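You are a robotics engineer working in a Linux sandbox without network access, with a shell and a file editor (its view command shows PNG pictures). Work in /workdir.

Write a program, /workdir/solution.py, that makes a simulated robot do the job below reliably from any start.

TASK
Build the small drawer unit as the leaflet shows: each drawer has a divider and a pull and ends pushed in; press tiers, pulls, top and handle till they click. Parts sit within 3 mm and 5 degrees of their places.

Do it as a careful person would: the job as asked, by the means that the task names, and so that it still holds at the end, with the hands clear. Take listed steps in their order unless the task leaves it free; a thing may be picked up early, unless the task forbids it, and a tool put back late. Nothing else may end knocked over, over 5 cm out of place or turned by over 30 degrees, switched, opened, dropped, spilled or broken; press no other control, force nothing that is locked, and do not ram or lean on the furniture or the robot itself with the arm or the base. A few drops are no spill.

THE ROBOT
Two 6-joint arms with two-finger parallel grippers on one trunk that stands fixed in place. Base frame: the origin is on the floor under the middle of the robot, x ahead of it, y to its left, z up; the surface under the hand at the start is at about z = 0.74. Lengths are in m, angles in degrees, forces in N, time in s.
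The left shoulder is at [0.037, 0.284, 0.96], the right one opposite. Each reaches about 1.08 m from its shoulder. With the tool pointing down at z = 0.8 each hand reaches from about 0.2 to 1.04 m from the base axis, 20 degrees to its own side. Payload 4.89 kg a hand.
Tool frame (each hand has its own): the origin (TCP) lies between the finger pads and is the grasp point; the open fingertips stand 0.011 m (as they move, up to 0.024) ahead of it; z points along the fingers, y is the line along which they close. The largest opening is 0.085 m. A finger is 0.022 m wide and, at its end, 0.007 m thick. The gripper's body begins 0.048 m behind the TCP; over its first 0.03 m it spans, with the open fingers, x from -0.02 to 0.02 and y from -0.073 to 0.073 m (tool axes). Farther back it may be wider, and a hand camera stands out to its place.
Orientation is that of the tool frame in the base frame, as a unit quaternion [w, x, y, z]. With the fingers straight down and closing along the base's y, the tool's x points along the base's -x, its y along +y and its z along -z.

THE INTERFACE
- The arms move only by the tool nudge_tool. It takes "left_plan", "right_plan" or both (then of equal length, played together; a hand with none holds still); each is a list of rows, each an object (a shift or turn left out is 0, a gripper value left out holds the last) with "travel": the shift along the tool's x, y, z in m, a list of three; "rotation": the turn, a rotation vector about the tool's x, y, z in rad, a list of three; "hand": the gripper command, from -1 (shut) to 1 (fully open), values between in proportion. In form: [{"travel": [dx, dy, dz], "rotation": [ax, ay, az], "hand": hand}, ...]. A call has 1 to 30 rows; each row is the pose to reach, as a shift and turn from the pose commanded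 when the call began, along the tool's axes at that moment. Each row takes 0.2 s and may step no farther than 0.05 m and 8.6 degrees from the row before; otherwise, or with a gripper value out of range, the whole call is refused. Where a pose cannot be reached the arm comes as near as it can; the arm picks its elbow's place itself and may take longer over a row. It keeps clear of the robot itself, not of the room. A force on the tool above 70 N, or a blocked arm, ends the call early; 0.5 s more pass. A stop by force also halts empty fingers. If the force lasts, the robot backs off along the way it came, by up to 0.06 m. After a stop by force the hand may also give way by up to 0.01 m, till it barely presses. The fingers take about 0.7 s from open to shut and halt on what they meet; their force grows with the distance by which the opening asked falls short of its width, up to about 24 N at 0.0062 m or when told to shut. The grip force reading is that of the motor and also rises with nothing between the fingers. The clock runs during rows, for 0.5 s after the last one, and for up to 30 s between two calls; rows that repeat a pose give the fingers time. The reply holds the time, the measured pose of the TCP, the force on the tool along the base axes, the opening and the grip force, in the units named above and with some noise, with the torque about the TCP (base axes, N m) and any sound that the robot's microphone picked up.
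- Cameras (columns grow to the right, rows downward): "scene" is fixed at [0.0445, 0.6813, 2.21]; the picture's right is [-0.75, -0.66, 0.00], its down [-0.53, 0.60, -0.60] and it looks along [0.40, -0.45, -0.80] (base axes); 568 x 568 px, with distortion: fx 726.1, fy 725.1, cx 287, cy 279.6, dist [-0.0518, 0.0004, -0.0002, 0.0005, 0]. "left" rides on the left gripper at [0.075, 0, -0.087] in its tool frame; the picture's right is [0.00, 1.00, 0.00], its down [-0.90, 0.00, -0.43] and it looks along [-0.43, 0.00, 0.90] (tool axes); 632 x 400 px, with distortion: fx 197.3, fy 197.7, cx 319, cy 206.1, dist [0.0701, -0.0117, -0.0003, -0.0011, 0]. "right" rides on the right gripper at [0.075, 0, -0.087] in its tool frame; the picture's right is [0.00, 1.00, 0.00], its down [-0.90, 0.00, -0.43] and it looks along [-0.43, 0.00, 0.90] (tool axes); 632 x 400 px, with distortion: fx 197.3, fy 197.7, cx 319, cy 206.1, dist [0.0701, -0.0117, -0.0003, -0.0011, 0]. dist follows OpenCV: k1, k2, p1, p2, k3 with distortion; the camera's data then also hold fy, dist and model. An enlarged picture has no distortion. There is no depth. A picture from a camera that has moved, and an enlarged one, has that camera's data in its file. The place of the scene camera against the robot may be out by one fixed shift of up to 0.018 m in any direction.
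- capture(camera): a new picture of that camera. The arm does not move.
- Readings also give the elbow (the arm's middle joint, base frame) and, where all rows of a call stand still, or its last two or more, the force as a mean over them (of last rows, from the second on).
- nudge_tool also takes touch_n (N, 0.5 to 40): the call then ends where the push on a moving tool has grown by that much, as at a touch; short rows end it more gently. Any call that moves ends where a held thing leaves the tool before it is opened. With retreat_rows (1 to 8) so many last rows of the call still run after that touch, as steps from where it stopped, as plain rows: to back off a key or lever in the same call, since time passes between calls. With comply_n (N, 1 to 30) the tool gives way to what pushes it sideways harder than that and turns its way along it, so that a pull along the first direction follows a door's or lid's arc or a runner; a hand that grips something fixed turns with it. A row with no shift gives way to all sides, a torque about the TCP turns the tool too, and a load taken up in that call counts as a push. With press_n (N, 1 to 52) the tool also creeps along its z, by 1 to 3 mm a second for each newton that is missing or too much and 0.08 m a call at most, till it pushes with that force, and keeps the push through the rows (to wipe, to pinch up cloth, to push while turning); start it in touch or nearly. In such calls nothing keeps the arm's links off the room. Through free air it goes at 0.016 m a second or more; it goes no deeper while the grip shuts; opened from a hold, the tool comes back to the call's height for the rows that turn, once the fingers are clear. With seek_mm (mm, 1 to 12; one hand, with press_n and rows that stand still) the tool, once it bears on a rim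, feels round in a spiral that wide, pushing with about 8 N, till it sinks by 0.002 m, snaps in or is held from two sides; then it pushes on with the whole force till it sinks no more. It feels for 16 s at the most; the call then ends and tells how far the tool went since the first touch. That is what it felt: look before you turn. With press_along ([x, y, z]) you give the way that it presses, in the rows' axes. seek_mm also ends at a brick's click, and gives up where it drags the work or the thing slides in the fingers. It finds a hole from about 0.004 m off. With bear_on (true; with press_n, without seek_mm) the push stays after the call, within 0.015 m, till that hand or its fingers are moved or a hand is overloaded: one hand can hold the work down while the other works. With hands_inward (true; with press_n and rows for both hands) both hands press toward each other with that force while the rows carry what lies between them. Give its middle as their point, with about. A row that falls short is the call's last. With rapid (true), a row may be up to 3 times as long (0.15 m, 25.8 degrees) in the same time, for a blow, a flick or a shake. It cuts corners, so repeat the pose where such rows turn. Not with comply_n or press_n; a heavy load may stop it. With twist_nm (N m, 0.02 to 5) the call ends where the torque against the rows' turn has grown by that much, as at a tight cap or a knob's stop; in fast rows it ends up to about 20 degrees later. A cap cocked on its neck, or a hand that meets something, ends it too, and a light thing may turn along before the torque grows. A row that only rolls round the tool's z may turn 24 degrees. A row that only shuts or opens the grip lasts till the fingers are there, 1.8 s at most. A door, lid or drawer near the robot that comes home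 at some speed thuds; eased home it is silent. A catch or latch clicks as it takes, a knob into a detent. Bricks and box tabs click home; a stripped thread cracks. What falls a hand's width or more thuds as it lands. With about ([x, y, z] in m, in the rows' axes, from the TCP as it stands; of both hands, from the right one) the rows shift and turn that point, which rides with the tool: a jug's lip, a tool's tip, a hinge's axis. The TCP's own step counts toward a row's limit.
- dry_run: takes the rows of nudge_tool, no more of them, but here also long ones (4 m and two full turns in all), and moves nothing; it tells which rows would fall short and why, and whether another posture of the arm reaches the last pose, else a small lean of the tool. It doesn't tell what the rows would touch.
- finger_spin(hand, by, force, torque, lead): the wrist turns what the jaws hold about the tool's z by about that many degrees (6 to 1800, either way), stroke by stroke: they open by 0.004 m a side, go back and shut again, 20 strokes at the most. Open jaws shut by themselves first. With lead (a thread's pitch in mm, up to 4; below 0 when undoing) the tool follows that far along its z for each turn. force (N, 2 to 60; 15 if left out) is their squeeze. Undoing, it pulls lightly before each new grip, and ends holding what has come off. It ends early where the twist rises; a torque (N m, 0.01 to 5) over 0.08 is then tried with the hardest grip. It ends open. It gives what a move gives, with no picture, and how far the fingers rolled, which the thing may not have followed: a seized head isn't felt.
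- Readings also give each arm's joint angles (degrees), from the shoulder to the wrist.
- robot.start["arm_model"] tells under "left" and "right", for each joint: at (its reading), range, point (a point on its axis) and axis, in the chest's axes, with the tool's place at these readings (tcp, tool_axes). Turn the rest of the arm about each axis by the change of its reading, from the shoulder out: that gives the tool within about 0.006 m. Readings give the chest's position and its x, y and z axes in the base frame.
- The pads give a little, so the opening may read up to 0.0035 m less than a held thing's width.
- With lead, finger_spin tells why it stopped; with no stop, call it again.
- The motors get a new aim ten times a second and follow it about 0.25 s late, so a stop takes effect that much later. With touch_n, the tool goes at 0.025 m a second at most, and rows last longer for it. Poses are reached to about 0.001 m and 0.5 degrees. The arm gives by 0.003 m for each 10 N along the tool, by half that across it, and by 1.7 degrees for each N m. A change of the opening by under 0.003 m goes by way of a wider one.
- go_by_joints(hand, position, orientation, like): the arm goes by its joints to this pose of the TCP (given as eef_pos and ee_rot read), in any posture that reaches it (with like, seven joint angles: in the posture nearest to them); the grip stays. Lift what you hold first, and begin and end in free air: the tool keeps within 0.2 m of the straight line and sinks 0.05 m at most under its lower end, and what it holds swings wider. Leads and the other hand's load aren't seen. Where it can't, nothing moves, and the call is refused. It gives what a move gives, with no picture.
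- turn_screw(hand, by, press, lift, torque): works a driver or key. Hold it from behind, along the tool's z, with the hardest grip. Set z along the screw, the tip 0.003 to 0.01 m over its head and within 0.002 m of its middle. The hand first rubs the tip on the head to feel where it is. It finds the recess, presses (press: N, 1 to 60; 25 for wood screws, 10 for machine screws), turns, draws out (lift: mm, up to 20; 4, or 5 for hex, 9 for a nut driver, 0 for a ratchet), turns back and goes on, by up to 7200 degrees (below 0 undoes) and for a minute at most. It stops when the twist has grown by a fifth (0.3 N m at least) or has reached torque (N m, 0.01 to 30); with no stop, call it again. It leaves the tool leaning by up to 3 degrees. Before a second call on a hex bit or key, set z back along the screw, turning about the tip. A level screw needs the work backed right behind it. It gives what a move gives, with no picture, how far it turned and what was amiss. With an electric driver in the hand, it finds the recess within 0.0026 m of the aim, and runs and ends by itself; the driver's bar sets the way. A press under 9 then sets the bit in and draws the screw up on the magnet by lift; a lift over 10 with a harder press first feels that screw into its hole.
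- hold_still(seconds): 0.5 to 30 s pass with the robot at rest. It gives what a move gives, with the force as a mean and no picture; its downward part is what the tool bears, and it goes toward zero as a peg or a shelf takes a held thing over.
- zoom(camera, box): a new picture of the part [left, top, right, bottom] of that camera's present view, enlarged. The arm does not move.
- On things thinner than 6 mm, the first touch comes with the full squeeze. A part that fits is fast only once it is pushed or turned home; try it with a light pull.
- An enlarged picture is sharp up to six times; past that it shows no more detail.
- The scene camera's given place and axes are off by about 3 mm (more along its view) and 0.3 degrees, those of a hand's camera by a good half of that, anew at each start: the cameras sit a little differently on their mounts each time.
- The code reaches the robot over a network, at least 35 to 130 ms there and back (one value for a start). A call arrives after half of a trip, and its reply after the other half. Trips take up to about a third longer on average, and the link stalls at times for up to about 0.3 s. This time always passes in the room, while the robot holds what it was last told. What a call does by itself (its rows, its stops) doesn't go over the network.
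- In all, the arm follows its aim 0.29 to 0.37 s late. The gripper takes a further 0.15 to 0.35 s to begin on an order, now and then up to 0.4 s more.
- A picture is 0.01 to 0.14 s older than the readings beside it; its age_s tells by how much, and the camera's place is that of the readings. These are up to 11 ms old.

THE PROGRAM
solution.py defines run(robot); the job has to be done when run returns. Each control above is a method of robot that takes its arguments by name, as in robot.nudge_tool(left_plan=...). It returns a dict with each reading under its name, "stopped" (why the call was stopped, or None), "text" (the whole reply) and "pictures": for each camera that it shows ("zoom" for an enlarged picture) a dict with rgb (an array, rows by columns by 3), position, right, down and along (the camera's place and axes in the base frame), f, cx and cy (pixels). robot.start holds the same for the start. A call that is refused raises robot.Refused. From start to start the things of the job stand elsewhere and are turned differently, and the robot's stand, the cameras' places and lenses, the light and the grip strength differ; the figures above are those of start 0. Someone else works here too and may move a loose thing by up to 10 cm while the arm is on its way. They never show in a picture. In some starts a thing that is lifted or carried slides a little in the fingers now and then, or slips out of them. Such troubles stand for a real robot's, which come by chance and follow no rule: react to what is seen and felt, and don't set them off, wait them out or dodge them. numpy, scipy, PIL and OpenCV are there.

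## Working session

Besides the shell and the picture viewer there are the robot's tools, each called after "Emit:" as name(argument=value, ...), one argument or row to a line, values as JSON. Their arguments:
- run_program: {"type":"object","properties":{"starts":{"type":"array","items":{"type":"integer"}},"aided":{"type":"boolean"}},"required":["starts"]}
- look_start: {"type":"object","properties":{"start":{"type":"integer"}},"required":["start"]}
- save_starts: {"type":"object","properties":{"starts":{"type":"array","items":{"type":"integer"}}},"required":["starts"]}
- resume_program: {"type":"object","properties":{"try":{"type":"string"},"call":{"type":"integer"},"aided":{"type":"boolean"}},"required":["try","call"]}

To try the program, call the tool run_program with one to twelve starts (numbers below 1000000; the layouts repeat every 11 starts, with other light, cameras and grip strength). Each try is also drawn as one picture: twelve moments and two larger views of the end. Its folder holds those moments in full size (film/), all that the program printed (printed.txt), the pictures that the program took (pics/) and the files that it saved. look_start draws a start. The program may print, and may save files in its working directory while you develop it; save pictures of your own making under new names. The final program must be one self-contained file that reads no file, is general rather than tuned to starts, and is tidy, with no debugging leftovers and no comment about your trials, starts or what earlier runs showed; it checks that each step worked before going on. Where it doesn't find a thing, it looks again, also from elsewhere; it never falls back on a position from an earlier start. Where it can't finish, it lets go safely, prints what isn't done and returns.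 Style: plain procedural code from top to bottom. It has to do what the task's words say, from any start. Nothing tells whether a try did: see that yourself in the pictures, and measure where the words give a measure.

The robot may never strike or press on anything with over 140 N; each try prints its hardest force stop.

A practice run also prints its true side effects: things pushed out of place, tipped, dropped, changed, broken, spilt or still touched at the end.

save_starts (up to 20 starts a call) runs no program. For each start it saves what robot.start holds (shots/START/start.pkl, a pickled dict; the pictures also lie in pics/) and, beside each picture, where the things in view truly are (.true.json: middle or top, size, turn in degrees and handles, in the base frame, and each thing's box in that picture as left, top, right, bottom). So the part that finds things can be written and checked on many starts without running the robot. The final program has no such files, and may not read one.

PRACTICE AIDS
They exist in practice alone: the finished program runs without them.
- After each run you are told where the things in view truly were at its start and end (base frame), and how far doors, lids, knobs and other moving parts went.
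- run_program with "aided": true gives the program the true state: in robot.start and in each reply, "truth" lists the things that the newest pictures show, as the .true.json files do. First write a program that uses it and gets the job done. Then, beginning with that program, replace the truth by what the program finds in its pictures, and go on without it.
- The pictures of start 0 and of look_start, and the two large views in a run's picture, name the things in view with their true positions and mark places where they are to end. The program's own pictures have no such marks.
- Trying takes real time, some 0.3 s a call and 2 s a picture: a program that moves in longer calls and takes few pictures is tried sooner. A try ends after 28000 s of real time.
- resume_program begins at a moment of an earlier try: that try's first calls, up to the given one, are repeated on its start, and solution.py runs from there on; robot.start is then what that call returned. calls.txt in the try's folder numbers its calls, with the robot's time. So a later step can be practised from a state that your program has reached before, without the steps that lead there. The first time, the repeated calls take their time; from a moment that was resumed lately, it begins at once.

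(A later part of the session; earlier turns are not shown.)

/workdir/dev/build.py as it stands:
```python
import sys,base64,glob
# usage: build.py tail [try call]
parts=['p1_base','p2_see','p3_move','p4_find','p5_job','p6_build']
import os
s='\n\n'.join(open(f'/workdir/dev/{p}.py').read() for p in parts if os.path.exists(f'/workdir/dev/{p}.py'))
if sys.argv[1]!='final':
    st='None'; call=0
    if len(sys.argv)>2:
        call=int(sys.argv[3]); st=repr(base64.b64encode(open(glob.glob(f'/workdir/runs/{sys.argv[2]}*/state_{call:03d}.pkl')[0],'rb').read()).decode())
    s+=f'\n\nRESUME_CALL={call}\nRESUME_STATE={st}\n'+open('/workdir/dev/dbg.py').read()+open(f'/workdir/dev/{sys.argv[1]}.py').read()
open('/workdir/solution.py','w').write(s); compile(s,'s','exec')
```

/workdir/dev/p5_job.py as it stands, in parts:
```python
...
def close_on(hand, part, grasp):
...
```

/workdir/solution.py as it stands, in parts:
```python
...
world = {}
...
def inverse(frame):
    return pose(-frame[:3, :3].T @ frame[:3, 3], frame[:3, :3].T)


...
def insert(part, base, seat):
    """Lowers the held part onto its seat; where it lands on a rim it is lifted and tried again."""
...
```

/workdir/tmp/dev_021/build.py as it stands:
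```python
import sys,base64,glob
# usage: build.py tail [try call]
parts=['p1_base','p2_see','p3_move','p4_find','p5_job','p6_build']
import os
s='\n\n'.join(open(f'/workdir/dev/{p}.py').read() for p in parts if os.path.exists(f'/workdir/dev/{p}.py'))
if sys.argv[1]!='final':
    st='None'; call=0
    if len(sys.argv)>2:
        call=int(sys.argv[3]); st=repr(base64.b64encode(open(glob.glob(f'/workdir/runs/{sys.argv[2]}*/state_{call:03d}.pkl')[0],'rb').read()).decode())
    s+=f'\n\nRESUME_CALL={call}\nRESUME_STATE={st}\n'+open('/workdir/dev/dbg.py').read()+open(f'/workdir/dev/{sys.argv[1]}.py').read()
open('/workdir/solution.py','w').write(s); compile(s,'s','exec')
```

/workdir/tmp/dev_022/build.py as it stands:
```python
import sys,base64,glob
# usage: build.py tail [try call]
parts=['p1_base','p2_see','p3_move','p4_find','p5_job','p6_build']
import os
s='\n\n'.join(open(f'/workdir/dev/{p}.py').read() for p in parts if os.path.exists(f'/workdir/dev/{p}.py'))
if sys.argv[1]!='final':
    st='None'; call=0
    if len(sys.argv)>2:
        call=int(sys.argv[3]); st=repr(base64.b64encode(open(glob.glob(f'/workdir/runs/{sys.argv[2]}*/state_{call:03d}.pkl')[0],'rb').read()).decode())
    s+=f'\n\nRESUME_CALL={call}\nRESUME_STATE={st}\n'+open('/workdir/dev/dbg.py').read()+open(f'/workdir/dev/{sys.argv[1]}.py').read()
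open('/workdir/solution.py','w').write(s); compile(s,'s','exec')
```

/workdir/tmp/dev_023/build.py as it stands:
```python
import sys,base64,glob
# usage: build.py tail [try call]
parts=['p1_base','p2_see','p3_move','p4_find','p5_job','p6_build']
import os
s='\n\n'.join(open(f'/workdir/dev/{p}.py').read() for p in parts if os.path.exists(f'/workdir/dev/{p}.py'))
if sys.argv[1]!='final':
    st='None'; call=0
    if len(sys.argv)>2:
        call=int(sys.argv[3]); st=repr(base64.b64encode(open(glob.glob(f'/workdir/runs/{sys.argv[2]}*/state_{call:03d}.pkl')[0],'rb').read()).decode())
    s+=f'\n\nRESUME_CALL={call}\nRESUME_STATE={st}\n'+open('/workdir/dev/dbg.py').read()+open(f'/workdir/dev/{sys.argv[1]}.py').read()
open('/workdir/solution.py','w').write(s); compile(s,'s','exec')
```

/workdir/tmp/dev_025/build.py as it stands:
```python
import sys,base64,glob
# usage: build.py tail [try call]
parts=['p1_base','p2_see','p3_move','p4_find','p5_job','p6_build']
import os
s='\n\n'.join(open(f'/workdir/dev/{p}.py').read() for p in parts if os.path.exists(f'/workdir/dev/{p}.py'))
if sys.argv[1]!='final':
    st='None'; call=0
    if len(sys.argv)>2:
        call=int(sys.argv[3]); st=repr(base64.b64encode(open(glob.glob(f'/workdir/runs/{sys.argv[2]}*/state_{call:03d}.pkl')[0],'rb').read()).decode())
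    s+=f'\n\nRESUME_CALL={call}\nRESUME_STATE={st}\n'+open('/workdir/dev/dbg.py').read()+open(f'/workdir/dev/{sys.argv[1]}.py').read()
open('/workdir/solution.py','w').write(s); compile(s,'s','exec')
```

Emit:
run_program(
  starts=[44,47],
  aided=true,
)

```text
start 44: the program ran to its end; ended at 187 s after 80 calls; force stops 0; side effects: none; picture: runs/038_start44/film.png
truly, at the start (base frame, m): grey tier middle [0.856, -0.133, 0.765], turned 89.0 degrees; frosted drawer middle [0.709, -0.208, 0.758], turned -89.0 degrees; drawer divider middle [0.822, 0.253, 0.761], turned -94.0 degrees; frosted drawer middle [0.731, -0.409, 0.758], turned -36.0 degrees; drawer divider middle [0.857, 0.25, 0.761], turned -94.0 degrees; frosted drawer middle [0.885, -0.324, 0.758], turned 175.0 degrees; drawer divider middle [0.892, 0.248, 0.761], turned -94.0 degrees; purple tier middle [0.699, 0.245, 0.765], turned 116.0 degrees; yellow tier middle [0.687, -0.035, 0.765], turned -18.0 degrees; top tray middle [0.879, 0.099, 0.748], turned 98.0 degrees; carry handle middle [0.929, 0.245, 0.767], turned -94.0 degrees; drawer pull middle [0.955, -0.478, 0.749], turned -18.0 degrees; drawer pull middle [0.968, -0.369, 0.749], turned -72.0 degrees; drawer pull middle [1.016, -0.222, 0.749], turned -178.0 degrees; boxwood sprig middle [0.667, 0.387, 0.771], turned -90.0 degrees; boxwood sprig middle [0.721, 0.387, 0.771], turned -90.0 degrees
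truly, at the end (base frame, m): grey tier middle [0.856, -0.133, 0.765], turned 89.0 degrees; frosted drawer middle [0.709, -0.208, 0.758], turned -89.0 degrees; drawer divider middle [0.822, 0.253, 0.761], turned -94.0 degrees; frosted drawer middle [0.731, -0.409, 0.758], turned -36.0 degrees; drawer divider middle [0.857, 0.25, 0.761], turned -94.0 degrees; frosted drawer middle [0.885, -0.324, 0.758], turned 175.0 degrees; drawer divider middle [0.892, 0.248, 0.761], turned -94.0 degrees; purple tier middle [0.699, 0.245, 0.765], turned 116.0 degrees; yellow tier middle [0.687, -0.035, 0.765], turned -18.0 degrees; top tray middle [0.879, 0.099, 0.748], turned 98.0 degrees; carry handle middle [0.752, 0.149, 0.76], turned -94.0 degrees; drawer pull middle [0.955, -0.478, 0.749], turned -18.0 degrees; drawer pull middle [0.969, -0.368, 0.749], turned -74.0 degrees; drawer pull middle [1.016, -0.222, 0.749], turned -178.0 degrees; boxwood sprig middle [0.667, 0.387, 0.771], turned -90.0 degrees; boxwood sprig middle [0.721, 0.387, 0.771], turned -90.0 degrees

start 47: the program ran to its end; ended at 194 s after 81 calls; force stops 0; side effects: none; picture: runs/038_start47/film.png
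truly, at the start (base frame, m): grey tier middle [0.873, -0.079, 0.765], turned -99.0 degrees; frosted drawer middle [0.692, -0.123, 0.758], turned 155.0 degrees; drawer divider middle [0.822, 0.212, 0.761], turned -89.0 degrees; frosted drawer middle [0.879, -0.437, 0.758], turned 74.0 degrees; drawer divider middle [0.857, 0.213, 0.761], turned -89.0 degrees; frosted drawer middle [0.855, -0.293, 0.758], turned 87.0 degrees; drawer divider middle [0.892, 0.213, 0.761], turned -89.0 degrees; purple tier middle [0.71, 0.241, 0.765], turned 5.0 degrees; yellow tier middle [0.671, 0.056, 0.765], turned -15.0 degrees; top tray middle [0.852, 0.082, 0.748], turned 92.0 degrees; carry handle middle [0.929, 0.214, 0.767], turned -89.0 degrees; drawer pull middle [0.703, -0.417, 0.749], turned -56.0 degrees; drawer pull middle [0.726, -0.344, 0.749], turned -167.0 degrees; drawer pull middle [0.991, -0.318, 0.749], turned -114.0 degrees; boxwood sprig middle [0.667, 0.387, 0.771], turned -90.0 degrees; boxwood sprig middle [0.721, 0.387, 0.771], turned -90.0 degrees
truly, at the end (base frame, m): grey tier middle [0.873, -0.079, 0.765], turned -99.0 degrees; frosted drawer middle [0.692, -0.123, 0.758], turned 155.0 degrees; drawer divider middle [0.822, 0.212, 0.761], turned -89.0 degrees; frosted drawer middle [0.879, -0.437, 0.758], turned 74.0 degrees; drawer divider middle [0.857, 0.213, 0.761], turned -89.0 degrees; frosted drawer middle [0.855, -0.293, 0.758], turned 87.0 degrees; drawer divider middle [0.892, 0.213, 0.761], turned -89.0 degrees; purple tier middle [0.71, 0.241, 0.765], turned 5.0 degrees; yellow tier middle [0.671, 0.056, 0.765], turned -15.0 degrees; top tray middle [0.852, 0.082, 0.748], turned 92.0 degrees; carry handle middle [0.764, 0.045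, 0.76], turned -89.0 degrees; drawer pull middle [0.703, -0.417, 0.749], turned -56.0 degrees; drawer pull middle [0.726, -0.344, 0.749], turned -167.0 degrees; drawer pull middle [0.99, -0.319, 0.749], turned -116.0 degrees; beech parts holder middle [0.877, 0.213, 0.748], turned -89.0 degrees; yellow grass sprig middle [0.775, 0.387, 0.771], turned -90.0 degrees
```

```bash
cd /workdir && for r in 44 47; do grep -A9 ">> drag" runs/038_start$r/log.txt | grep -E "drag|TEXT|touch_n|PRINT" | grep -v "drag False" | cut -c1-420 | tail -14; grep PRINT runs/038_start$r/log.txt; done
```

```text
>> drag ('handle', [0.0, 45.0, 0.0])
#55 t127.0 l[8] [752.1, 106.2, 813.7] F[0.5, -0.6, -0.2] o0.1 {'touch_n': 4}  
#56 t130.1 l[17] [751.6, 106.7, 804.6] F[0.0, 0.7, 1.3] o0.1 {'touch_n': 3} STOP:stopped in row 13 (left hand): the force on the tool changed by as much as was asked; the commanded pose now l 
#57 t134.6 l[19] [751.8, 151.1, 805.0] F[0.0, -1.0, 2.9] o0.1 {'press_n': 3, 'touch_n': 12}  
TEXT clock: 134.6 | left_eef_pos: [0.7518, 0.1511, 0.805] | left_ee_rot: [0.001, 0.866, 0.501, -0.002] | left_force: [0.0, -1.0, 2.9] | left_ft_torque: [0.02, 0.01, -0.02] | left_opening: 0.0001 | left_grip_force: 28.3 | left_joint angles: [10.8, 45.1, 0.0, 77.8, 122.9, 89.8, -109.1] | left_elbow: [0.3546, 0.3575, 1.2603] | right_eef_pos: [0.7542, -0.0723, 0.8534] | right_ee_rot: [0.27, -0.652, 0.654, 0.271] | right_
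<< drag True
>> drag ('pull 1', [-22.5, -39.0, 0.0])
#69 t164.9 r[8] [963.6, -371.3, 788.4] F[-0.1, -0.7, 0.3] o0.2 {'touch_n': 4}  
#70 t167.2 r[16] [963.2, -371.0, 783.7] F[-0.8, 0.6, 0.9] o0.2 {'touch_n': 3} STOP:stopped in row 9 (right hand): the force on the tool changed by as much as was asked; the commanded pose now l 
#71 t171.5 r[18] [940.6, -410.0, 769.9] F[-0.5, -0.9, -0.1] o0.2 {'press_n': 3, 'touch_n': 12}  
TEXT clock: 171.5 | left_eef_pos: [0.6356, 0.2164, 0.9111] | left_ee_rot: [0.208, 0.254, 0.943, -0.055] | left_force: [-0.1, 0.1, 0.3] | left_ft_torque: [0.0, 0.02, 0.01] | left_opening: 0.0001 | left_grip_force: 30.0 | left_joint angles: [2.2, 16.5, 0.0, 118.0, 156.8, 78.7, -25.8] | left_elbow: [0.18, 0.4096, 1.3634] | right_eef_pos: [0.9406, -0.41, 0.7699] | right_ee_rot: [0.127, -0.255, 0.958, 0.034] | right_force
<< drag True
>> drag ('handle', [-0.0, -45.0, 0.0])
#55 t129.1 l[8] [764.4, 89.2, 813.6] F[-0.1, -0.3, -0.2] o0.0 {'touch_n': 4}  
#56 t132.1 l[17] [764.1, 89.5, 804.8] F[0.5, -0.5, 0.3] o0.0 {'touch_n': 3} STOP:stopped in row 12 (left hand): the force on the tool changed by as much as was asked; the commanded pose now l 
#57 t136.7 l[19] [763.6, 44.1, 804.9] F[-0.3, 0.8, 3.2] o0.0 {'press_n': 3, 'touch_n': 12}  
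TEXT clock: 136.7 | left_eef_pos: [0.7636, 0.0441, 0.8049] | left_ee_rot: [-0.001, 0.793, 0.61, 0.001] | left_force: [-0.3, 0.8, 3.2] | left_ft_torque: [-0.02, 0.01, -0.05] | left_opening: 0.0 | left_grip_force: 20.9 | left_joint angles: [18.5, 52.1, 0.0, 64.2, 116.3, 90.2, -86.4] | left_elbow: [0.3739, 0.3073, 1.221] | right_eef_pos: [0.7709, -0.0869, 0.8517] | right_ee_rot: [0.268, -0.651, 0.656, 0.27] | right_forc
<< drag True
>> drag ('pull 1', [-39.0, -22.5, 0.0])
#69 t165.7 r[8] [987.0, -319.9, 790.4] F[-0.6, 0.4, -0.2] o0.2 {'touch_n': 4}  
#70 t168.3 r[17] [986.8, -320.0, 783.8] F[0.5, 0.4, 1.3] o0.2 {'touch_n': 3} STOP:stopped in row 10 (right hand): the force on the tool changed by as much as was asked; the commanded pose now  
#71 t172.7 r[18] [947.3, -343.0, 770.3] F[-0.3, 0.8, -0.4] o0.2 {'press_n': 3, 'touch_n': 12}  
TEXT clock: 172.7 | left_eef_pos: [0.7638, 0.18, 0.9095] | left_ee_rot: [0.155, 0.691, 0.69, -0.153] | left_force: [0.5, -0.8, -0.3] | left_ft_torque: [0.04, -0.01, -0.01] | left_opening: 0.0 | left_grip_force: 20.6 | left_joint angles: [0.3, 36.4, 0.0, 79.9, 116.6, 64.9, -89.7] | left_elbow: [0.3105, 0.4116, 1.3023] | right_eef_pos: [0.9473, -0.343, 0.7703] | right_ee_rot: [0.127, -0.253, 0.958, 0.033] | right_force
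<< drag True
```

```bash
cd /workdir && python dev/build.py final && python tmp/lint.py && diff tmp/dev_034/solution.py solution.py | grep "^>" | cut -c3- ; sed -n '/^def pick_up/,/^def let_go/p' solution.py | tail -22; mkdir -p tmp/dev_039 && cp dev/p[1-6]*.py solution.py tmp/dev_039/
```

```text
unused ['run']
2238 lines
        place = result["move"] @ place
        taken = any(other["kind"] == part["kind"] and apart(other["pose"], place)[0] < 0.012
                    for other in others_than(part))
        return place, 0.0 if taken else result["quality"]
    low, high = sorted((start[2, 3], goal[2, 3]))
    for height in (low, *(high + np.array([0, 0.025, 0.05, 0.08, 0.12, 0.17, 0.23])), *np.linspace(low, high, 5)[1:-1]):
        "handle": [((0, 0, 28), 0, 71.4)] + [((x, 0, 18), axis, 11) for x in (-30, 30) for axis in (0, 1)]
        + [((x, 0, 36), axis, width) for x in (0, -10, 10) for axis, width in ((1, 10.6), (2, 9.3))]}
def make_grasps(kind, trials, slacks=((11, 0),)):
    """The trials (the fingertips' middle, the tool's axes, a width and a cost) at which the open fingers fit.

    Each slack is by how many mm the fingers open beyond the width, and what that costs.
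    """
    for (tip, axes, width, cost), (slack, extra_cost) in itertools.product(trials, slacks):
        opening = min(FULL_OPENING, (width + slack) * MM)
            grasps.append({"tool": tool, "width": width * MM, "opening": opening, "cost": cost + extra_cost})
    return make_grasps(kind, trials, ((11, 0), (5, 6)))
    """Whether the open hand gets down to its grasp on a part at that place, and closes on nothing else."""
    return (all(clearance(between(tool, top, share), grasp["opening"], with_part if share else parts) > 0.0016
                for share in (0, 0.3, 0.6, 1))
            and gap_to_parts(carry(tool, gripper_skin(round(grasp["width"] / MM))[0]), parts).min() > 0.0005)
    """A half-size picture: 1 where only the part explains a colour, -1 where it isn't, 0 where it may hide.

    With it go the heights of other parts' floors, below which it tells nothing.
    """
            blocks.append((carry(frame, box.reshape(3, 2).T)[:, 2].max(), frame, box, label, floor))
    labels, floors = np.zeros(picture["rgb"].shape[:2], np.uint8), np.zeros(picture["rgb"].shape[:2], np.float32)
    for top, frame, box, label, floor in sorted(blocks, key=lambda block: block[0]):
        if floor:
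            paint(floors, picture, frame, box[None], top)
    return {"hand": picture["hand"], "tools": picture["tools"], "rgb": cv2.pyrDown(values), "floors": floors[::2, ::2],
def is_shut_in(points):
    """Which points have some of the unit above them."""
    return np.any([np.zeros(len(points))] + [behind(points, 100 * UP, part["pose"], part["shape"]["boxes"], 0)
                                             for part in others_than() if part["placed"]], axis=0)


            inside, above = in_frame(view, spots), ground[..., 2] > sample(view["floors"], spots) - 0.005
            total, count = total + inside * above * sample(view["rgb"], spots), count + inside
        level[level > 0] *= supported * np.where(free & ~is_shut_in(points), 1, 0.1)
        if apart(tool_at(hand), tool)[0] > (0.008 if flat else 0.0025):
    tool = world["aim"][hand]
    close_on(hand, part, dict(grasp, tool=inverse(part["pose"]) @ tool))
    if part["pose"][2, 3] > place[2, 3] + 0.006:
        refit_in_hand(hand, [look(hand, [part])])
def fingertip_plan(spots, ways, fits=lambda hand, tool: True):
            if np.isfinite(cost) and clearance(near, 0, others_than()) > 0.003:
        for _, hand, tool in sorted(options, key=lambda option: option[0]):
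            if fits(hand, tool):
                return hand, tool
    def has_room(hand, tool):
        gaps = (clearance(shifted(tool, 0.003 * UP + step), 0, others_than(part)) for step in (0, shift, 0.03 * UP))
        return min(gaps) > 0.002 and all(route(hand, shifted(tool, 0.07 * UP + step), 0) for step in (0, shift))

    spots = []
    for distance in (0, 0.004, 0.008, 0.012, 0.022, 0.034):
        aim = centre + distance * shift / np.linalg.norm(shift)
        nearest = skin[np.argsort(np.linalg.norm((skin - aim)[:, :2], axis=1))[:60]]
        spots.append(np.r_[nearest[0, :2], nearest[:, 2].max()])
    ways = [tool_axes(yaw, tilt) for yaw in range(0, 360, 15) for tilt in (0, -15, 15, 30, 45)]
    hand, tool = fingertip_plan(spots, ways, has_room)
    set_fingers(hand, 0)
    travel(hand, shifted(tool, 0.07 * UP))
        start = world["aim"][hand]
        play({hand: [start] * 3 + straight(start, shifted(start, shift), 0.003)},
             press_n=3, press_along=(-start[2, :3]).tolist(), touch_n=12)
    """Shifts a part that no proper grasp gets at, best to where one will, and looks how it lies then."""
    def stays_stuck(shift):
        return not any(picks_of(dict(part, pose=shifted(part["pose"], shift))))

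    shifts = sorted(ways_out(part)[:16], key=stays_stuck)
    shift = next((each for each in shifts if tug(part, each) or drag(part, each)), None)
        raise RuntimeError("the %s is not where it was" % part["name"])
    distance, angle = apart(thought, part["pose"])
    if distance > 0.006 or angle > 5:
        raise RuntimeError("the %s has been moved" % part["name"])
    tool, heights = part["pose"] @ grasp["tool"], carry(part["pose"], part["shape"]["corners"])[:, 2]
    top, flat = lifted(part, part["pose"], tool), lies_flat(part)
    path = straight(world["aim"][hand], top) + straight(top, tool, 0.005)
    if flat:
        path += straight(tool, shifted(tool, -0.007 * UP), 0.001)
    if play({hand: path}, touch_n=3 if flat else 5):
        if apart(tool_at(hand), tool)[0] > (0.008 if flat else 0.0025):
            raise RuntimeError("the fingers met something on their way to the %s" % part["name"])
        go(hand, shifted(world["aim"][hand], 0.8 * MM * UP))
    tool = world["aim"][hand]
    close_on(hand, part, dict(grasp, tool=inverse(part["pose"]) @ tool))
    clear = shifted(tool, UP * 0.016)
    above = within_reach(hand, shifted(tool, UP * max(0.045, world["table"] + 0.066 - heights.min())))
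    if play({hand: straight(tool, clear, 0.004) + straight(clear, above, 0.02)}):
        raise RuntimeError("the %s could not be lifted" % part["name"])


def let_go(hand):
```

```bash
cd /workdir && cat > tmp/ed.py <<'E'
import sys; sys.path.insert(0,'dev'); from sub import *
sub('p5_job.py','''    tool = world["aim"][hand]
    close_on(hand, part, dict(grasp, tool=inverse(part["pose"]) @ tool))
''','''    if flat:
        tool = world["aim"][hand]
        grasp = dict(grasp, tool=inverse(part["pose"]) @ tool)
    close_on(hand, part, grasp)
''')
E
python tmp/ed.py; python dev/build.py final && python tmp/lint.py && cp dev/p[1-6]*.py solution.py tmp/dev_039/; tail -5 solution.py
```

```text
unused ['run']
2240 lines
        except (RuntimeError, ValueError, robot.Refused) as trouble:
            print("Trouble:", trouble)
    left = [] if finished else [name for name, _ in still_to_do()] + ["pushing the drawers in"]
    left += ["clicking a joint"] * (sum(part["fast"] for part in world["parts"]) - world["clicks"])
    print("Not done: " + ", ".join(left) if left else "Done.")
```

Emit:
run_program(
  starts=[74,75,76,77,78,79,80,81,82,83,84,85],
)

```text
start 74: the program ran to its end; ended at 658 s after 312 calls; force stops 0; side effects: none; picture: runs/039_start74/film.png
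truly, at the start (base frame, m): grey tier middle [0.896, -0.171, 0.765], turned -91.0 degrees; frosted drawer middle [0.737, -0.243, 0.758], turned 80.0 degrees; drawer divider middle [0.865, 0.134, 0.761], turned -99.0 degrees; frosted drawer middle [0.713, -0.485, 0.758], turned 174.0 degrees; drawer divider middle [0.9, 0.129, 0.761], turned -99.0 degrees; frosted drawer middle [0.952, -0.325, 0.758], turned 8.0 degrees; drawer divider middle [0.935, 0.124, 0.761], turned -99.0 degrees; purple tier middle [0.742, 0.206, 0.765], turned 113.0 degrees; yellow tier middle [0.754, -0.026, 0.765], turned 80.0 degrees; top tray middle [1.015, -0.016, 0.748], turned -5.0 degrees; carry handle middle [0.971, 0.118, 0.767], turned -99.0 degrees; drawer pull middle [0.874, -0.47, 0.749], turned 69.0 degrees; drawer pull middle [0.885, -0.524, 0.749], turned -125.0 degrees; drawer pull middle [0.85, -0.369, 0.749], turned 53.0 degrees; boxwood sprig middle [0.717, 0.337, 0.771], turned -90.0 degrees; boxwood sprig middle [0.771, 0.337, 0.771], turned -90.0 degrees
truly, at the end (base frame, m): grey tier middle [0.792, -0.002, 0.765], turned -91.0 degrees; frosted drawer middle [0.79, -0.002, 0.805], turned -91.0 degrees; drawer divider middle [0.802, -0.001, 0.761], turned -91.0 degrees; frosted drawer middle [0.79, -0.001, 0.761], turned -91.0 degrees; drawer divider middle [0.802, -0.002, 0.805], turned -91.0 degrees; frosted drawer middle [0.79, -0.001, 0.849], turned -91.0 degrees; drawer divider middle [0.802, -0.001, 0.849], turned -91.0 degrees; purple tier middle [0.792, -0.002, 0.809], turned -91.0 degrees; yellow tier middle [0.792, -0.002, 0.853], turned -91.0 degrees; top tray middle [0.792, -0.002, 0.881], turned 89.0 degrees; carry handle middle [0.792, -0.002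, 0.897], turned -90.0 degrees; drawer pull middle [0.721, -0.001, 0.814], turned -91.0 degrees; drawer pull middle [0.72, -0.001, 0.77], turned -90.0 degrees; drawer pull middle [0.721, 0.0, 0.859], turned -91.0 degrees; yellow grass sprig middle [0.717, 0.403, 0.771], turned -90.0 degrees; boxwood sprig middle [0.717, 0.337, 0.771], turned -90.0 degrees
Done.

start 75: the program ran to its end; ended at 644 s after 314 calls; force stops 0; side effects: none; picture: runs/039_start75/film.png
truly, at the start (base frame, m): grey tier middle [0.873, -0.123, 0.765], turned -84.0 degrees; frosted drawer middle [0.668, -0.256, 0.758], turned 174.0 degrees; drawer divider middle [0.81, 0.227, 0.761], turned -79.0 degrees; frosted drawer middle [0.776, -0.412, 0.758], turned -114.0 degrees; drawer divider middle [0.844, 0.234, 0.761], turned -79.0 degrees; frosted drawer middle [0.947, -0.266, 0.758], turned -93.0 degrees; drawer divider middle [0.878, 0.241, 0.761], turned -79.0 degrees; purple tier middle [0.678, 0.179, 0.765], turned 26.0 degrees; yellow tier middle [0.688, -0.097, 0.765], turned 4.0 degrees; top tray middle [0.867, 0.05, 0.748], turned -151.0 degrees; carry handle middle [0.924, 0.238, 0.776], turned -100.0 degrees; drawer pull middle [1.123, -0.372, 0.749], turned 34.0 degrees; drawer pull middle [0.972, -0.398, 0.749], turned 47.0 degrees; drawer pull middle [0.844, -0.3, 0.749], turned -72.0 degrees; boxwood sprig middle [0.667, 0.387, 0.771], turned -90.0 degrees; boxwood sprig middle [0.721, 0.387, 0.771], turned -90.0 degrees
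truly, at the end (base frame, m): grey tier middle [0.741, -0.043, 0.765], turned -90.0 degrees; frosted drawer middle [0.74, -0.043, 0.849], turned -90.0 degrees; drawer divider middle [0.751, -0.043, 0.805], turned -89.0 degrees; frosted drawer middle [0.739, -0.043, 0.805], turned -90.0 degrees; drawer divider middle [0.751, -0.042, 0.761], turned -90.0 degrees; frosted drawer middle [0.739, -0.042, 0.761], turned -90.0 degrees; drawer divider middle [0.752, -0.043, 0.849], turned -90.0 degrees; purple tier middle [0.741, -0.043, 0.809], turned -90.0 degrees; yellow tier middle [0.741, -0.043, 0.853], turned -90.0 degrees; top tray middle [0.741, -0.043, 0.881], turned -90.0 degrees; carry handle middle [0.741, -0.043, 0.897], turned -90.0 degrees; drawer pull middle [0.67, -0.043, 0.859], turned -90.0 degrees; drawer pull middle [0.669, -0.044, 0.814], turned -90.0 degrees; drawer pull middle [0.67, -0.043, 0.77], turned -89.0 degrees; boxwood sprig middle [0.667, 0.387, 0.771], turned -90.0 degrees; yellow grass sprig middle [0.667, 0.453, 0.771], turned -90.0 degrees
Done.

start 76: the program ran to its end; ended at 599 s after 298 calls; force stops 0; side effects: none; picture: runs/039_start76/film.png
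truly, at the start (base frame, m): grey tier middle [0.866, -0.099, 0.765], turned -98.0 degrees; frosted drawer middle [0.69, -0.252, 0.758], turned -84.0 degrees; drawer divider middle [0.83, 0.212, 0.761], turned -95.0 degrees; frosted drawer middle [0.745, -0.392, 0.758], turned -168.0 degrees; drawer divider middle [0.865, 0.209, 0.761], turned -95.0 degrees; frosted drawer middle [0.903, -0.292, 0.758], turned 147.0 degrees; drawer divider middle [0.9, 0.206, 0.761], turned -95.0 degrees; purple tier middle [0.7, 0.127, 0.765], turned 111.0 degrees; yellow tier middle [0.69, -0.045, 0.765], turned 83.0 degrees; top tray middle [0.873, 0.062, 0.748], turned -95.0 degrees; carry handle middle [0.937, 0.203, 0.767], turned -95.0 degrees; drawer pull middle [0.693, -0.16, 0.749], turned 168.0 degrees; drawer pull middle [0.93, -0.434, 0.749], turned 172.0 degrees; drawer pull middle [1.024, -0.472, 0.749], turned -156.0 degrees; boxwood sprig middle [0.667, 0.387, 0.771], turned -90.0 degrees; boxwood sprig middle [0.721, 0.387, 0.771], turned -90.0 degrees
truly, at the end (base frame, m): grey tier middle [0.735, -0.048, 0.765], turned -89.0 degrees; frosted drawer middle [0.734, -0.048, 0.761], turned -89.0 degrees; drawer divider middle [0.746, -0.047, 0.805], turned -89.0 degrees; frosted drawer middle [0.734, -0.047, 0.805], turned -89.0 degrees; drawer divider middle [0.746, -0.047, 0.849], turned -89.0 degrees; frosted drawer middle [0.734, -0.047, 0.849], turned -89.0 degrees; drawer divider middle [0.746, -0.048, 0.761], turned -89.0 degrees; purple tier middle [0.735, -0.048, 0.809], turned -89.0 degrees; yellow tier middle [0.735, -0.048, 0.853], turned -89.0 degrees; top tray middle [0.735, -0.048, 0.881], turned -89.0 degrees; carry handle middle [0.735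, -0.048, 0.897], turned -89.0 degrees; drawer pull middle [0.664, -0.049, 0.814], turned -89.0 degrees; drawer pull middle [0.664, -0.049, 0.77], turned -88.0 degrees; drawer pull middle [0.664, -0.049, 0.859], turned -89.0 degrees; boxwood sprig middle [0.667, 0.387, 0.771], turned -90.0 degrees; yellow grass sprig middle [0.667, 0.453, 0.771], turned -90.0 degrees
Done.

start 77: the program ran to its end; ended at 598 s after 293 calls; force stops 0; side effects: none; picture: runs/039_start77/film.png
truly, at the start (base frame, m): grey tier middle [0.856, -0.133, 0.765], turned 89.0 degrees; frosted drawer middle [0.709, -0.208, 0.758], turned -89.0 degrees; drawer divider middle [0.822, 0.253, 0.761], turned -94.0 degrees; frosted drawer middle [0.732, -0.409, 0.758], turned -36.0 degrees; drawer divider middle [0.857, 0.251, 0.761], turned -94.0 degrees; frosted drawer middle [0.885, -0.324, 0.758], turned 175.0 degrees; drawer divider middle [0.892, 0.248, 0.761], turned -94.0 degrees; purple tier middle [0.699, 0.245, 0.765], turned 116.0 degrees; yellow tier middle [0.687, -0.035, 0.765], turned -17.0 degrees; top tray middle [0.879, 0.1, 0.748], turned 98.0 degrees; carry handle middle [0.929, 0.246, 0.767], turned -94.0 degrees; drawer pull middle [0.955, -0.477, 0.749], turned -18.0 degrees; drawer pull middle [0.968, -0.369, 0.749], turned -72.0 degrees; drawer pull middle [1.016, -0.222, 0.749], turned -178.0 degrees; boxwood sprig middle [0.667, 0.387, 0.771], turned -90.0 degrees; boxwood sprig middle [0.721, 0.387, 0.771], turned -90.0 degrees
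truly, at the end (base frame, m): grey tier middle [0.748, -0.013, 0.765], turned -91.0 degrees; frosted drawer middle [0.747, -0.013, 0.761], turned -91.0 degrees; drawer divider middle [0.759, -0.014, 0.849], turned -91.0 degrees; frosted drawer middle [0.747, -0.014, 0.849], turned -91.0 degrees; drawer divider middle [0.759, -0.012, 0.761], turned -91.0 degrees; frosted drawer middle [0.747, -0.013, 0.805], turned -91.0 degrees; drawer divider middle [0.759, -0.013, 0.805], turned -91.0 degrees; purple tier middle [0.748, -0.013, 0.809], turned -91.0 degrees; yellow tier middle [0.748, -0.013, 0.853], turned -91.0 degrees; top tray middle [0.748, -0.013, 0.881], turned 89.0 degrees; carry handle middle [0.748, -0.013, 0.897], turned -91.0 degrees; drawer pull middle [0.677, -0.011, 0.77], turned -91.0 degrees; drawer pull middle [0.677, -0.012, 0.814], turned -91.0 degrees; drawer pull middle [0.677, -0.013, 0.859], turned -91.0 degrees; boxwood sprig middle [0.667, 0.387, 0.771], turned -90.0 degrees; yellow grass sprig middle [0.667, 0.453, 0.771], turned -90.0 degrees
Done.

start 78: the program ran to its end; ended at 617 s after 306 calls; force stops 0; side effects: none; picture: runs/039_start78/film.png
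truly, at the start (base frame, m): grey tier middle [0.909, -0.115, 0.765], turned -79.0 degrees; frosted drawer middle [0.718, -0.18, 0.758], turned -161.0 degrees; drawer divider middle [0.855, 0.232, 0.761], turned -76.0 degrees; frosted drawer middle [0.71, -0.41, 0.758], turned 78.0 degrees; drawer divider middle [0.889, 0.24, 0.761], turned -76.0 degrees; frosted drawer middle [0.934, -0.249, 0.758], turned -87.0 degrees; drawer divider middle [0.923, 0.249, 0.761], turned -76.0 degrees; purple tier middle [0.719, 0.232, 0.765], turned -52.0 degrees; yellow tier middle [0.711, 0.026, 0.765], turned -32.0 degrees; top tray middle [0.908, 0.062, 0.748], turned 25.0 degrees; carry handle middle [0.959, 0.257, 0.767], turned -76.0 degrees; drawer pull middle [0.923, -0.393, 0.749], turned 91.0 degrees; drawer pull middle [0.863, -0.435, 0.749], turned 165.0 degrees; drawer pull middle [0.991, -0.393, 0.749], turned -9.0 degrees; boxwood sprig middle [0.667, 0.387, 0.771], turned -90.0 degrees; boxwood sprig middle [0.721, 0.387, 0.771], turned -90.0 degrees
truly, at the end (base frame, m): grey tier middle [0.75, -0.014, 0.765], turned -90.0 degrees; frosted drawer middle [0.748, -0.013, 0.849], turned -90.0 degrees; drawer divider middle [0.76, -0.014, 0.761], turned -90.0 degrees; frosted drawer middle [0.749, -0.013, 0.805], turned -90.0 degrees; drawer divider middle [0.76, -0.014, 0.805], turned -90.0 degrees; frosted drawer middle [0.748, -0.014, 0.761], turned -90.0 degrees; drawer divider middle [0.761, -0.013, 0.849], turned -90.0 degrees; purple tier middle [0.75, -0.014, 0.809], turned -90.0 degrees; yellow tier middle [0.75, -0.014, 0.853], turned -90.0 degrees; top tray middle [0.75, -0.014, 0.881], turned 90.0 degrees; carry handle middle [0.75, -0.014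, 0.897], turned -90.0 degrees; drawer pull middle [0.679, -0.014, 0.814], turned -90.0 degrees; drawer pull middle [0.678, -0.014, 0.77], turned -90.0 degrees; drawer pull middle [0.679, -0.014, 0.859], turned -90.0 degrees; boxwood sprig middle [0.667, 0.387, 0.771], turned -90.0 degrees; yellow grass sprig middle [0.667, 0.453, 0.771], turned -90.0 degrees
Done.

start 79: the program ran to its end; ended at 625 s after 319 calls; force stops 0; side effects: none; picture: runs/039_start79/film.png
truly, at the start (base frame, m): grey tier middle [0.803, -0.102, 0.765], turned 172.0 degrees; frosted drawer middle [0.752, -0.294, 0.758], turned 40.0 degrees; drawer divider middle [0.868, 0.234, 0.761], turned -83.0 degrees; frosted drawer middle [0.752, -0.448, 0.758], turned -74.0 degrees; drawer divider middle [0.903, 0.238, 0.761], turned -83.0 degrees; frosted drawer middle [0.964, -0.106, 0.758], turned 113.0 degrees; drawer divider middle [0.937, 0.242, 0.761], turned -83.0 degrees; purple tier middle [0.748, 0.268, 0.765], turned -168.0 degrees; yellow tier middle [0.778, 0.097, 0.765], turned -86.0 degrees; top tray middle [0.989, 0.061, 0.748], turned -100.0 degrees; carry handle middle [0.974, 0.247, 0.767], turned -83.0 degrees; drawer pull middle [0.879, -0.226, 0.749], turned 53.0 degrees; drawer pull middle [0.96, -0.258, 0.749], turned 125.0 degrees; drawer pull middle [0.866, -0.311, 0.749], turned 149.0 degrees; boxwood sprig middle [0.717, 0.387, 0.771], turned -90.0 degrees; boxwood sprig middle [0.771, 0.387, 0.771], turned -90.0 degrees
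truly, at the end (base frame, m): grey tier middle [0.799, -0.046, 0.765], turned -91.0 degrees; frosted drawer middle [0.798, -0.045, 0.805], turned -91.0 degrees; drawer divider middle [0.81, -0.045, 0.761], turned -91.0 degrees; frosted drawer middle [0.798, -0.045, 0.761], turned -91.0 degrees; drawer divider middle [0.81, -0.045, 0.805], turned -91.0 degrees; frosted drawer middle [0.798, -0.046, 0.849], turned -91.0 degrees; drawer divider middle [0.81, -0.046, 0.849], turned -91.0 degrees; purple tier middle [0.799, -0.046, 0.809], turned -91.0 degrees; yellow tier middle [0.799, -0.046, 0.853], turned -91.0 degrees; top tray middle [0.799, -0.046, 0.881], turned -91.0 degrees; carry handle middle [0.799, -0.046, 0.897], turned -90.0 degrees; drawer pull middle [0.728, -0.044, 0.814], turned -91.0 degrees; drawer pull middle [0.728, -0.046, 0.859], turned -90.0 degrees; drawer pull middle [0.728, -0.044, 0.77], turned -91.0 degrees; boxwood sprig middle [0.717, 0.387, 0.771], turned -90.0 degrees; yellow grass sprig middle [0.717, 0.453, 0.771], turned -90.0 degrees
Done.

start 80: the program ran to its end; ended at 629 s after 308 calls; force stops 0; side effects: none; picture: runs/039_start80/film.png
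truly, at the start (base frame, m): grey tier middle [0.873, -0.079, 0.765], turned -99.0 degrees; frosted drawer middle [0.692, -0.123, 0.758], turned 155.0 degrees; drawer divider middle [0.822, 0.212, 0.761], turned -89.0 degrees; frosted drawer middle [0.879, -0.437, 0.758], turned 74.0 degrees; drawer divider middle [0.857, 0.213, 0.761], turned -89.0 degrees; frosted drawer middle [0.855, -0.293, 0.758], turned 87.0 degrees; drawer divider middle [0.892, 0.213, 0.761], turned -89.0 degrees; purple tier middle [0.71, 0.241, 0.765], turned 5.0 degrees; yellow tier middle [0.671, 0.056, 0.765], turned -15.0 degrees; top tray middle [0.852, 0.082, 0.748], turned 92.0 degrees; carry handle middle [0.929, 0.214, 0.767], turned -89.0 degrees; drawer pull middle [0.703, -0.417, 0.749], turned -56.0 degrees; drawer pull middle [0.726, -0.344, 0.749], turned -167.0 degrees; drawer pull middle [0.991, -0.318, 0.749], turned -114.0 degrees; boxwood sprig middle [0.667, 0.387, 0.771], turned -90.0 degrees; boxwood sprig middle [0.721, 0.387, 0.771], turned -90.0 degrees
truly, at the end (base frame, m): grey tier middle [0.712, 0.027, 0.765], turned -91.0 degrees; frosted drawer middle [0.711, 0.028, 0.761], turned -91.0 degrees; drawer divider middle [0.723, 0.027, 0.849], turned -91.0 degrees; frosted drawer middle [0.711, 0.028, 0.849], turned -91.0 degrees; drawer divider middle [0.723, 0.028, 0.761], turned -91.0 degrees; frosted drawer middle [0.711, 0.027, 0.805], turned -91.0 degrees; drawer divider middle [0.723, 0.028, 0.805], turned -91.0 degrees; purple tier middle [0.712, 0.027, 0.809], turned -91.0 degrees; yellow tier middle [0.712, 0.027, 0.853], turned -91.0 degrees; top tray middle [0.712, 0.027, 0.881], turned 89.0 degrees; carry handle middle [0.712, 0.027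, 0.897], turned -91.0 degrees; drawer pull middle [0.641, 0.028, 0.814], turned -91.0 degrees; drawer pull middle [0.641, 0.028, 0.77], turned -91.0 degrees; drawer pull middle [0.641, 0.028, 0.859], turned -91.0 degrees; boxwood sprig middle [0.667, 0.387, 0.771], turned -90.0 degrees; yellow grass sprig middle [0.667, 0.453, 0.771], turned -90.0 degrees
Trouble: the yellow tier is not where it was
Done.

start 81: the program ran to its end; ended at 717 s after 366 calls; force stops 0; side effects: none; picture: runs/039_start81/film.png
truly, at the start (base frame, m): grey tier middle [0.915, -0.143, 0.765], turned -105.0 degrees; frosted drawer middle [0.705, -0.256, 0.758], turned -28.0 degrees; drawer divider middle [0.867, 0.235, 0.761], turned -105.0 degrees; frosted drawer middle [0.777, -0.422, 0.758], turned -6.0 degrees; drawer divider middle [0.901, 0.226, 0.761], turned -105.0 degrees; frosted drawer middle [0.915, -0.284, 0.758], turned -86.0 degrees; drawer divider middle [0.935, 0.217, 0.761], turned -105.0 degrees; purple tier middle [0.698, 0.131, 0.765], turned -22.0 degrees; yellow tier middle [0.692, -0.075, 0.765], turned 39.0 degrees; top tray middle [0.895, 0.028, 0.748], turned 173.0 degrees; carry handle middle [0.981, 0.22, 0.776], turned -136.0 degrees; drawer pull middle [1.066, -0.31, 0.749], turned -92.0 degrees; drawer pull middle [0.898, -0.397, 0.749], turned 56.0 degrees; drawer pull middle [0.664, -0.466, 0.749], turned -36.0 degrees; boxwood sprig middle [0.667, 0.387, 0.771], turned -90.0 degrees; boxwood sprig middle [0.721, 0.387, 0.771], turned -90.0 degrees
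truly, at the end (base frame, m): grey tier middle [0.75, -0.034, 0.765], turned -91.0 degrees; frosted drawer middle [0.748, -0.033, 0.805], turned -91.0 degrees; drawer divider middle [0.76, -0.033, 0.805], turned -91.0 degrees; frosted drawer middle [0.748, -0.033, 0.849], turned -91.0 degrees; drawer divider middle [0.76, -0.034, 0.761], turned -91.0 degrees; frosted drawer middle [0.748, -0.034, 0.761], turned -91.0 degrees; drawer divider middle [0.76, -0.033, 0.849], turned -91.0 degrees; purple tier middle [0.75, -0.034, 0.809], turned -91.0 degrees; yellow tier middle [0.75, -0.034, 0.853], turned -91.0 degrees; top tray middle [0.75, -0.034, 0.881], turned -91.0 degrees; carry handle middle [0.75, -0.034, 0.897], turned -91.0 degrees; drawer pull middle [0.679, -0.032, 0.859], turned -91.0 degrees; drawer pull middle [0.679, -0.032, 0.814], turned -91.0 degrees; drawer pull middle [0.678, -0.033, 0.77], turned -91.0 degrees; boxwood sprig middle [0.667, 0.387, 0.771], turned -90.0 degrees; yellow grass sprig middle [0.667, 0.453, 0.771], turned -90.0 degrees
Trouble: the left hand could not give way
Trouble: the drawer 1 could not be lifted
Done.

start 82: the program ran to its end; ended at 627 s after 317 calls; force stops 0; side effects: none; picture: runs/039_start82/film.png
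truly, at the start (base frame, m): grey tier middle [0.701, -0.099, 0.765], turned -75.0 degrees; frosted drawer middle [0.689, -0.264, 0.758], turned -91.0 degrees; drawer divider middle [0.841, 0.255, 0.761], turned -109.0 degrees; frosted drawer middle [0.73, -0.409, 0.758], turned -93.0 degrees; drawer divider middle [0.874, 0.243, 0.761], turned -109.0 degrees; frosted drawer middle [0.922, -0.136, 0.758], turned -104.0 degrees; drawer divider middle [0.907, 0.232, 0.761], turned -109.0 degrees; purple tier middle [0.702, 0.262, 0.765], turned 124.0 degrees; yellow tier middle [0.711, 0.077, 0.765], turned -88.0 degrees; top tray middle [0.917, 0.053, 0.748], turned 27.0 degrees; carry handle middle [0.942, 0.22, 0.767], turned -109.0 degrees; drawer pull middle [0.857, -0.347, 0.749], turned -113.0 degrees; drawer pull middle [0.986, -0.263, 0.749], turned 68.0 degrees; drawer pull middle [0.897, -0.283, 0.749], turned -148.0 degrees; boxwood sprig middle [0.667, 0.387, 0.771], turned -90.0 degrees; boxwood sprig middle [0.721, 0.387, 0.771], turned -90.0 degrees
truly, at the end (base frame, m): grey tier middle [0.75, -0.064, 0.765], turned -90.0 degrees; frosted drawer middle [0.749, -0.064, 0.761], turned -90.0 degrees; drawer divider middle [0.76, -0.064, 0.849], turned -90.0 degrees; frosted drawer middle [0.748, -0.064, 0.805], turned -90.0 degrees; drawer divider middle [0.76, -0.064, 0.805], turned -89.0 degrees; frosted drawer middle [0.748, -0.064, 0.849], turned -89.0 degrees; drawer divider middle [0.761, -0.064, 0.761], turned -90.0 degrees; purple tier middle [0.75, -0.064, 0.809], turned -90.0 degrees; yellow tier middle [0.75, -0.064, 0.853], turned -90.0 degrees; top tray middle [0.75, -0.064, 0.881], turned 90.0 degrees; carry handle middle [0.75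, -0.064, 0.897], turned -90.0 degrees; drawer pull middle [0.679, -0.064, 0.77], turned -90.0 degrees; drawer pull middle [0.678, -0.065, 0.859], turned -90.0 degrees; drawer pull middle [0.678, -0.065, 0.814], turned -90.0 degrees; boxwood sprig middle [0.667, 0.387, 0.771], turned -90.0 degrees; yellow grass sprig middle [0.667, 0.453, 0.771], turned -90.0 degrees
Done.

start 83: the program ran to its end; ended at 615 s after 306 calls; force stops 0; side effects: none; picture: runs/039_start83/film.png
truly, at the start (base frame, m): grey tier middle [0.883, -0.127, 0.765], turned -99.0 degrees; frosted drawer middle [0.708, -0.289, 0.758], turned -81.0 degrees; drawer divider middle [0.838, 0.203, 0.761], turned -80.0 degrees; frosted drawer middle [0.851, -0.435, 0.758], turned 81.0 degrees; drawer divider middle [0.873, 0.209, 0.761], turned -80.0 degrees; frosted drawer middle [0.923, -0.285, 0.758], turned -93.0 degrees; drawer divider middle [0.907, 0.215, 0.761], turned -80.0 degrees; purple tier middle [0.715, 0.07, 0.765], turned 73.0 degrees; yellow tier middle [0.702, -0.115, 0.765], turned 61.0 degrees; top tray middle [0.953, 0.031, 0.748], turned -95.0 degrees; carry handle middle [0.944, 0.221, 0.767], turned -80.0 degrees; drawer pull middle [0.996, -0.368, 0.749], turned 169.0 degrees; drawer pull middle [0.722, -0.445, 0.749], turned -28.0 degrees; drawer pull middle [0.661, -0.384, 0.749], turned 141.0 degrees; boxwood sprig middle [0.667, 0.387, 0.771], turned -90.0 degrees; boxwood sprig middle [0.721, 0.387, 0.771], turned -90.0 degrees
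truly, at the end (base frame, m): grey tier middle [0.749, 0.035, 0.765], turned -90.0 degrees; frosted drawer middle [0.748, 0.035, 0.805], turned -90.0 degrees; drawer divider middle [0.76, 0.035, 0.849], turned -90.0 degrees; frosted drawer middle [0.748, 0.035, 0.849], turned -90.0 degrees; drawer divider middle [0.759, 0.035, 0.761], turned -90.0 degrees; frosted drawer middle [0.747, 0.035, 0.761], turned -90.0 degrees; drawer divider middle [0.759, 0.035, 0.805], turned -90.0 degrees; purple tier middle [0.749, 0.035, 0.809], turned -90.0 degrees; yellow tier middle [0.749, 0.035, 0.853], turned -90.0 degrees; top tray middle [0.749, 0.035, 0.881], turned -90.0 degrees; carry handle middle [0.749, 0.035, 0.897], turned -90.0 degrees; drawer pull middle [0.678, 0.035, 0.859], turned -90.0 degrees; drawer pull middle [0.677, 0.035, 0.77], turned -89.0 degrees; drawer pull middle [0.678, 0.034, 0.814], turned -90.0 degrees; boxwood sprig middle [0.667, 0.387, 0.771], turned -90.0 degrees; yellow grass sprig middle [0.667, 0.453, 0.771], turned -90.0 degrees
Done.

start 84: the program ran to its end; ended at 593 s after 290 calls; force stops 0; side effects: none; picture: runs/039_start84/film.png
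truly, at the start (base frame, m): grey tier middle [0.867, -0.141, 0.765], turned -90.0 degrees; frosted drawer middle [0.702, -0.116, 0.758], turned 92.0 degrees; drawer divider middle [0.866, 0.196, 0.761], turned -75.0 degrees; frosted drawer middle [0.699, -0.423, 0.758], turned -100.0 degrees; drawer divider middle [0.9, 0.205, 0.761], turned -75.0 degrees; frosted drawer middle [0.872, -0.3, 0.758], turned 84.0 degrees; drawer divider middle [0.934, 0.215, 0.761], turned -75.0 degrees; purple tier middle [0.709, 0.197, 0.765], turned -94.0 degrees; yellow tier middle [0.728, 0.04, 0.765], turned -86.0 degrees; top tray middle [0.908, 0.035, 0.748], turned 32.0 degrees; carry handle middle [0.969, 0.224, 0.767], turned -75.0 degrees; drawer pull middle [0.921, -0.389, 0.749], turned -170.0 degrees; drawer pull middle [0.715, -0.331, 0.749], turned -167.0 degrees; drawer pull middle [1.001, -0.217, 0.749], turned -104.0 degrees; yellow grass sprig middle [0.667, 0.453, 0.771], turned -90.0 degrees; thumb nut middle [0.667, 0.62, 0.75], turned 180.0 degrees
truly, at the end (base frame, m): grey tier middle [0.757, 0.005, 0.765], turned -90.0 degrees; frosted drawer middle [0.755, 0.005, 0.805], turned -90.0 degrees; frosted drawer middle [0.756, 0.005, 0.761], turned -90.0 degrees; frosted drawer middle [0.755, 0.004, 0.849], turned -90.0 degrees; purple tier middle [0.757, 0.005, 0.809], turned -90.0 degrees; yellow tier middle [0.757, 0.005, 0.853], turned -90.0 degrees; top tray middle [0.757, 0.005, 0.881], turned 90.0 degrees; carry handle middle [0.757, 0.005, 0.897], turned -90.0 degrees; drawer pull middle [0.685, 0.005, 0.814], turned -90.0 degrees; drawer pull middle [0.686, 0.005, 0.77], turned -91.0 degrees; drawer pull middle [0.685, 0.005, 0.859], turned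 -91.0 degrees; boxwood sprig middle [0.667, 0.387, 0.771], turned -90.0 degrees; yellow grass sprig middle [0.667, 0.453, 0.771], turned -90.0 degrees; boxwood sprig middle [0.721, 0.387, 0.771], turned -90.0 degrees; purple flower sprig middle [0.721, 0.453, 0.771], turned -90.0 degrees; yellow grass sprig middle [0.775, 0.387, 0.771], turned -90.0 degrees
Done.

start 85: the program ran to its end; ended at 713 s after 356 calls; force stops 0; side effects: none; picture: runs/039_start85/film.png
truly, at the start (base frame, m): grey tier middle [0.896, -0.17, 0.765], turned -91.0 degrees; frosted drawer middle [0.737, -0.243, 0.758], turned 80.0 degrees; drawer divider middle [0.865, 0.135, 0.761], turned -99.0 degrees; frosted drawer middle [0.713, -0.485, 0.758], turned 174.0 degrees; drawer divider middle [0.9, 0.13, 0.761], turned -99.0 degrees; frosted drawer middle [0.952, -0.324, 0.758], turned 8.0 degrees; drawer divider middle [0.934, 0.124, 0.761], turned -99.0 degrees; purple tier middle [0.742, 0.206, 0.765], turned 113.0 degrees; yellow tier middle [0.754, -0.026, 0.765], turned 80.0 degrees; top tray middle [1.015, -0.015, 0.748], turned -5.0 degrees; carry handle middle [0.971, 0.119, 0.767], turned -99.0 degrees; drawer pull middle [0.875, -0.47, 0.749], turned 69.0 degrees; drawer pull middle [0.886, -0.524, 0.749], turned -125.0 degrees; drawer pull middle [0.85, -0.368, 0.749], turned 53.0 degrees; boxwood sprig middle [0.717, 0.337, 0.771], turned -90.0 degrees; boxwood sprig middle [0.771, 0.337, 0.771], turned -90.0 degrees
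truly, at the end (base frame, m): grey tier middle [0.804, -0.007, 0.765], turned -90.0 degrees; frosted drawer middle [0.803, -0.007, 0.805], turned -90.0 degrees; drawer divider middle [0.814, -0.007, 0.761], turned -90.0 degrees; frosted drawer middle [0.802, -0.007, 0.761], turned -90.0 degrees; drawer divider middle [0.815, -0.007, 0.805], turned -90.0 degrees; frosted drawer middle [0.803, -0.006, 0.849], turned -90.0 degrees; drawer divider middle [0.815, -0.006, 0.849], turned -90.0 degrees; purple tier middle [0.804, -0.007, 0.809], turned -90.0 degrees; yellow tier middle [0.804, -0.007, 0.853], turned -90.0 degrees; top tray middle [0.804, -0.007, 0.88], turned 90.0 degrees; carry handle middle [0.804, -0.007, 0.897], turned -90.0 degrees; drawer pull middle [0.733, -0.007, 0.814], turned -90.0 degrees; drawer pull middle [0.733, -0.006, 0.77], turned -90.0 degrees; drawer pull middle [0.733, -0.006, 0.858], turned -91.0 degrees; yellow grass sprig middle [0.717, 0.403, 0.771], turned -90.0 degrees; boxwood sprig middle [0.717, 0.337, 0.771], turned -90.0 degrees
Trouble: the right hand was stopped on its way: stopped in row 11 (right hand): the held thing left the tool; the commanded pose is now the measured one
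Not done: clicking a joint
```

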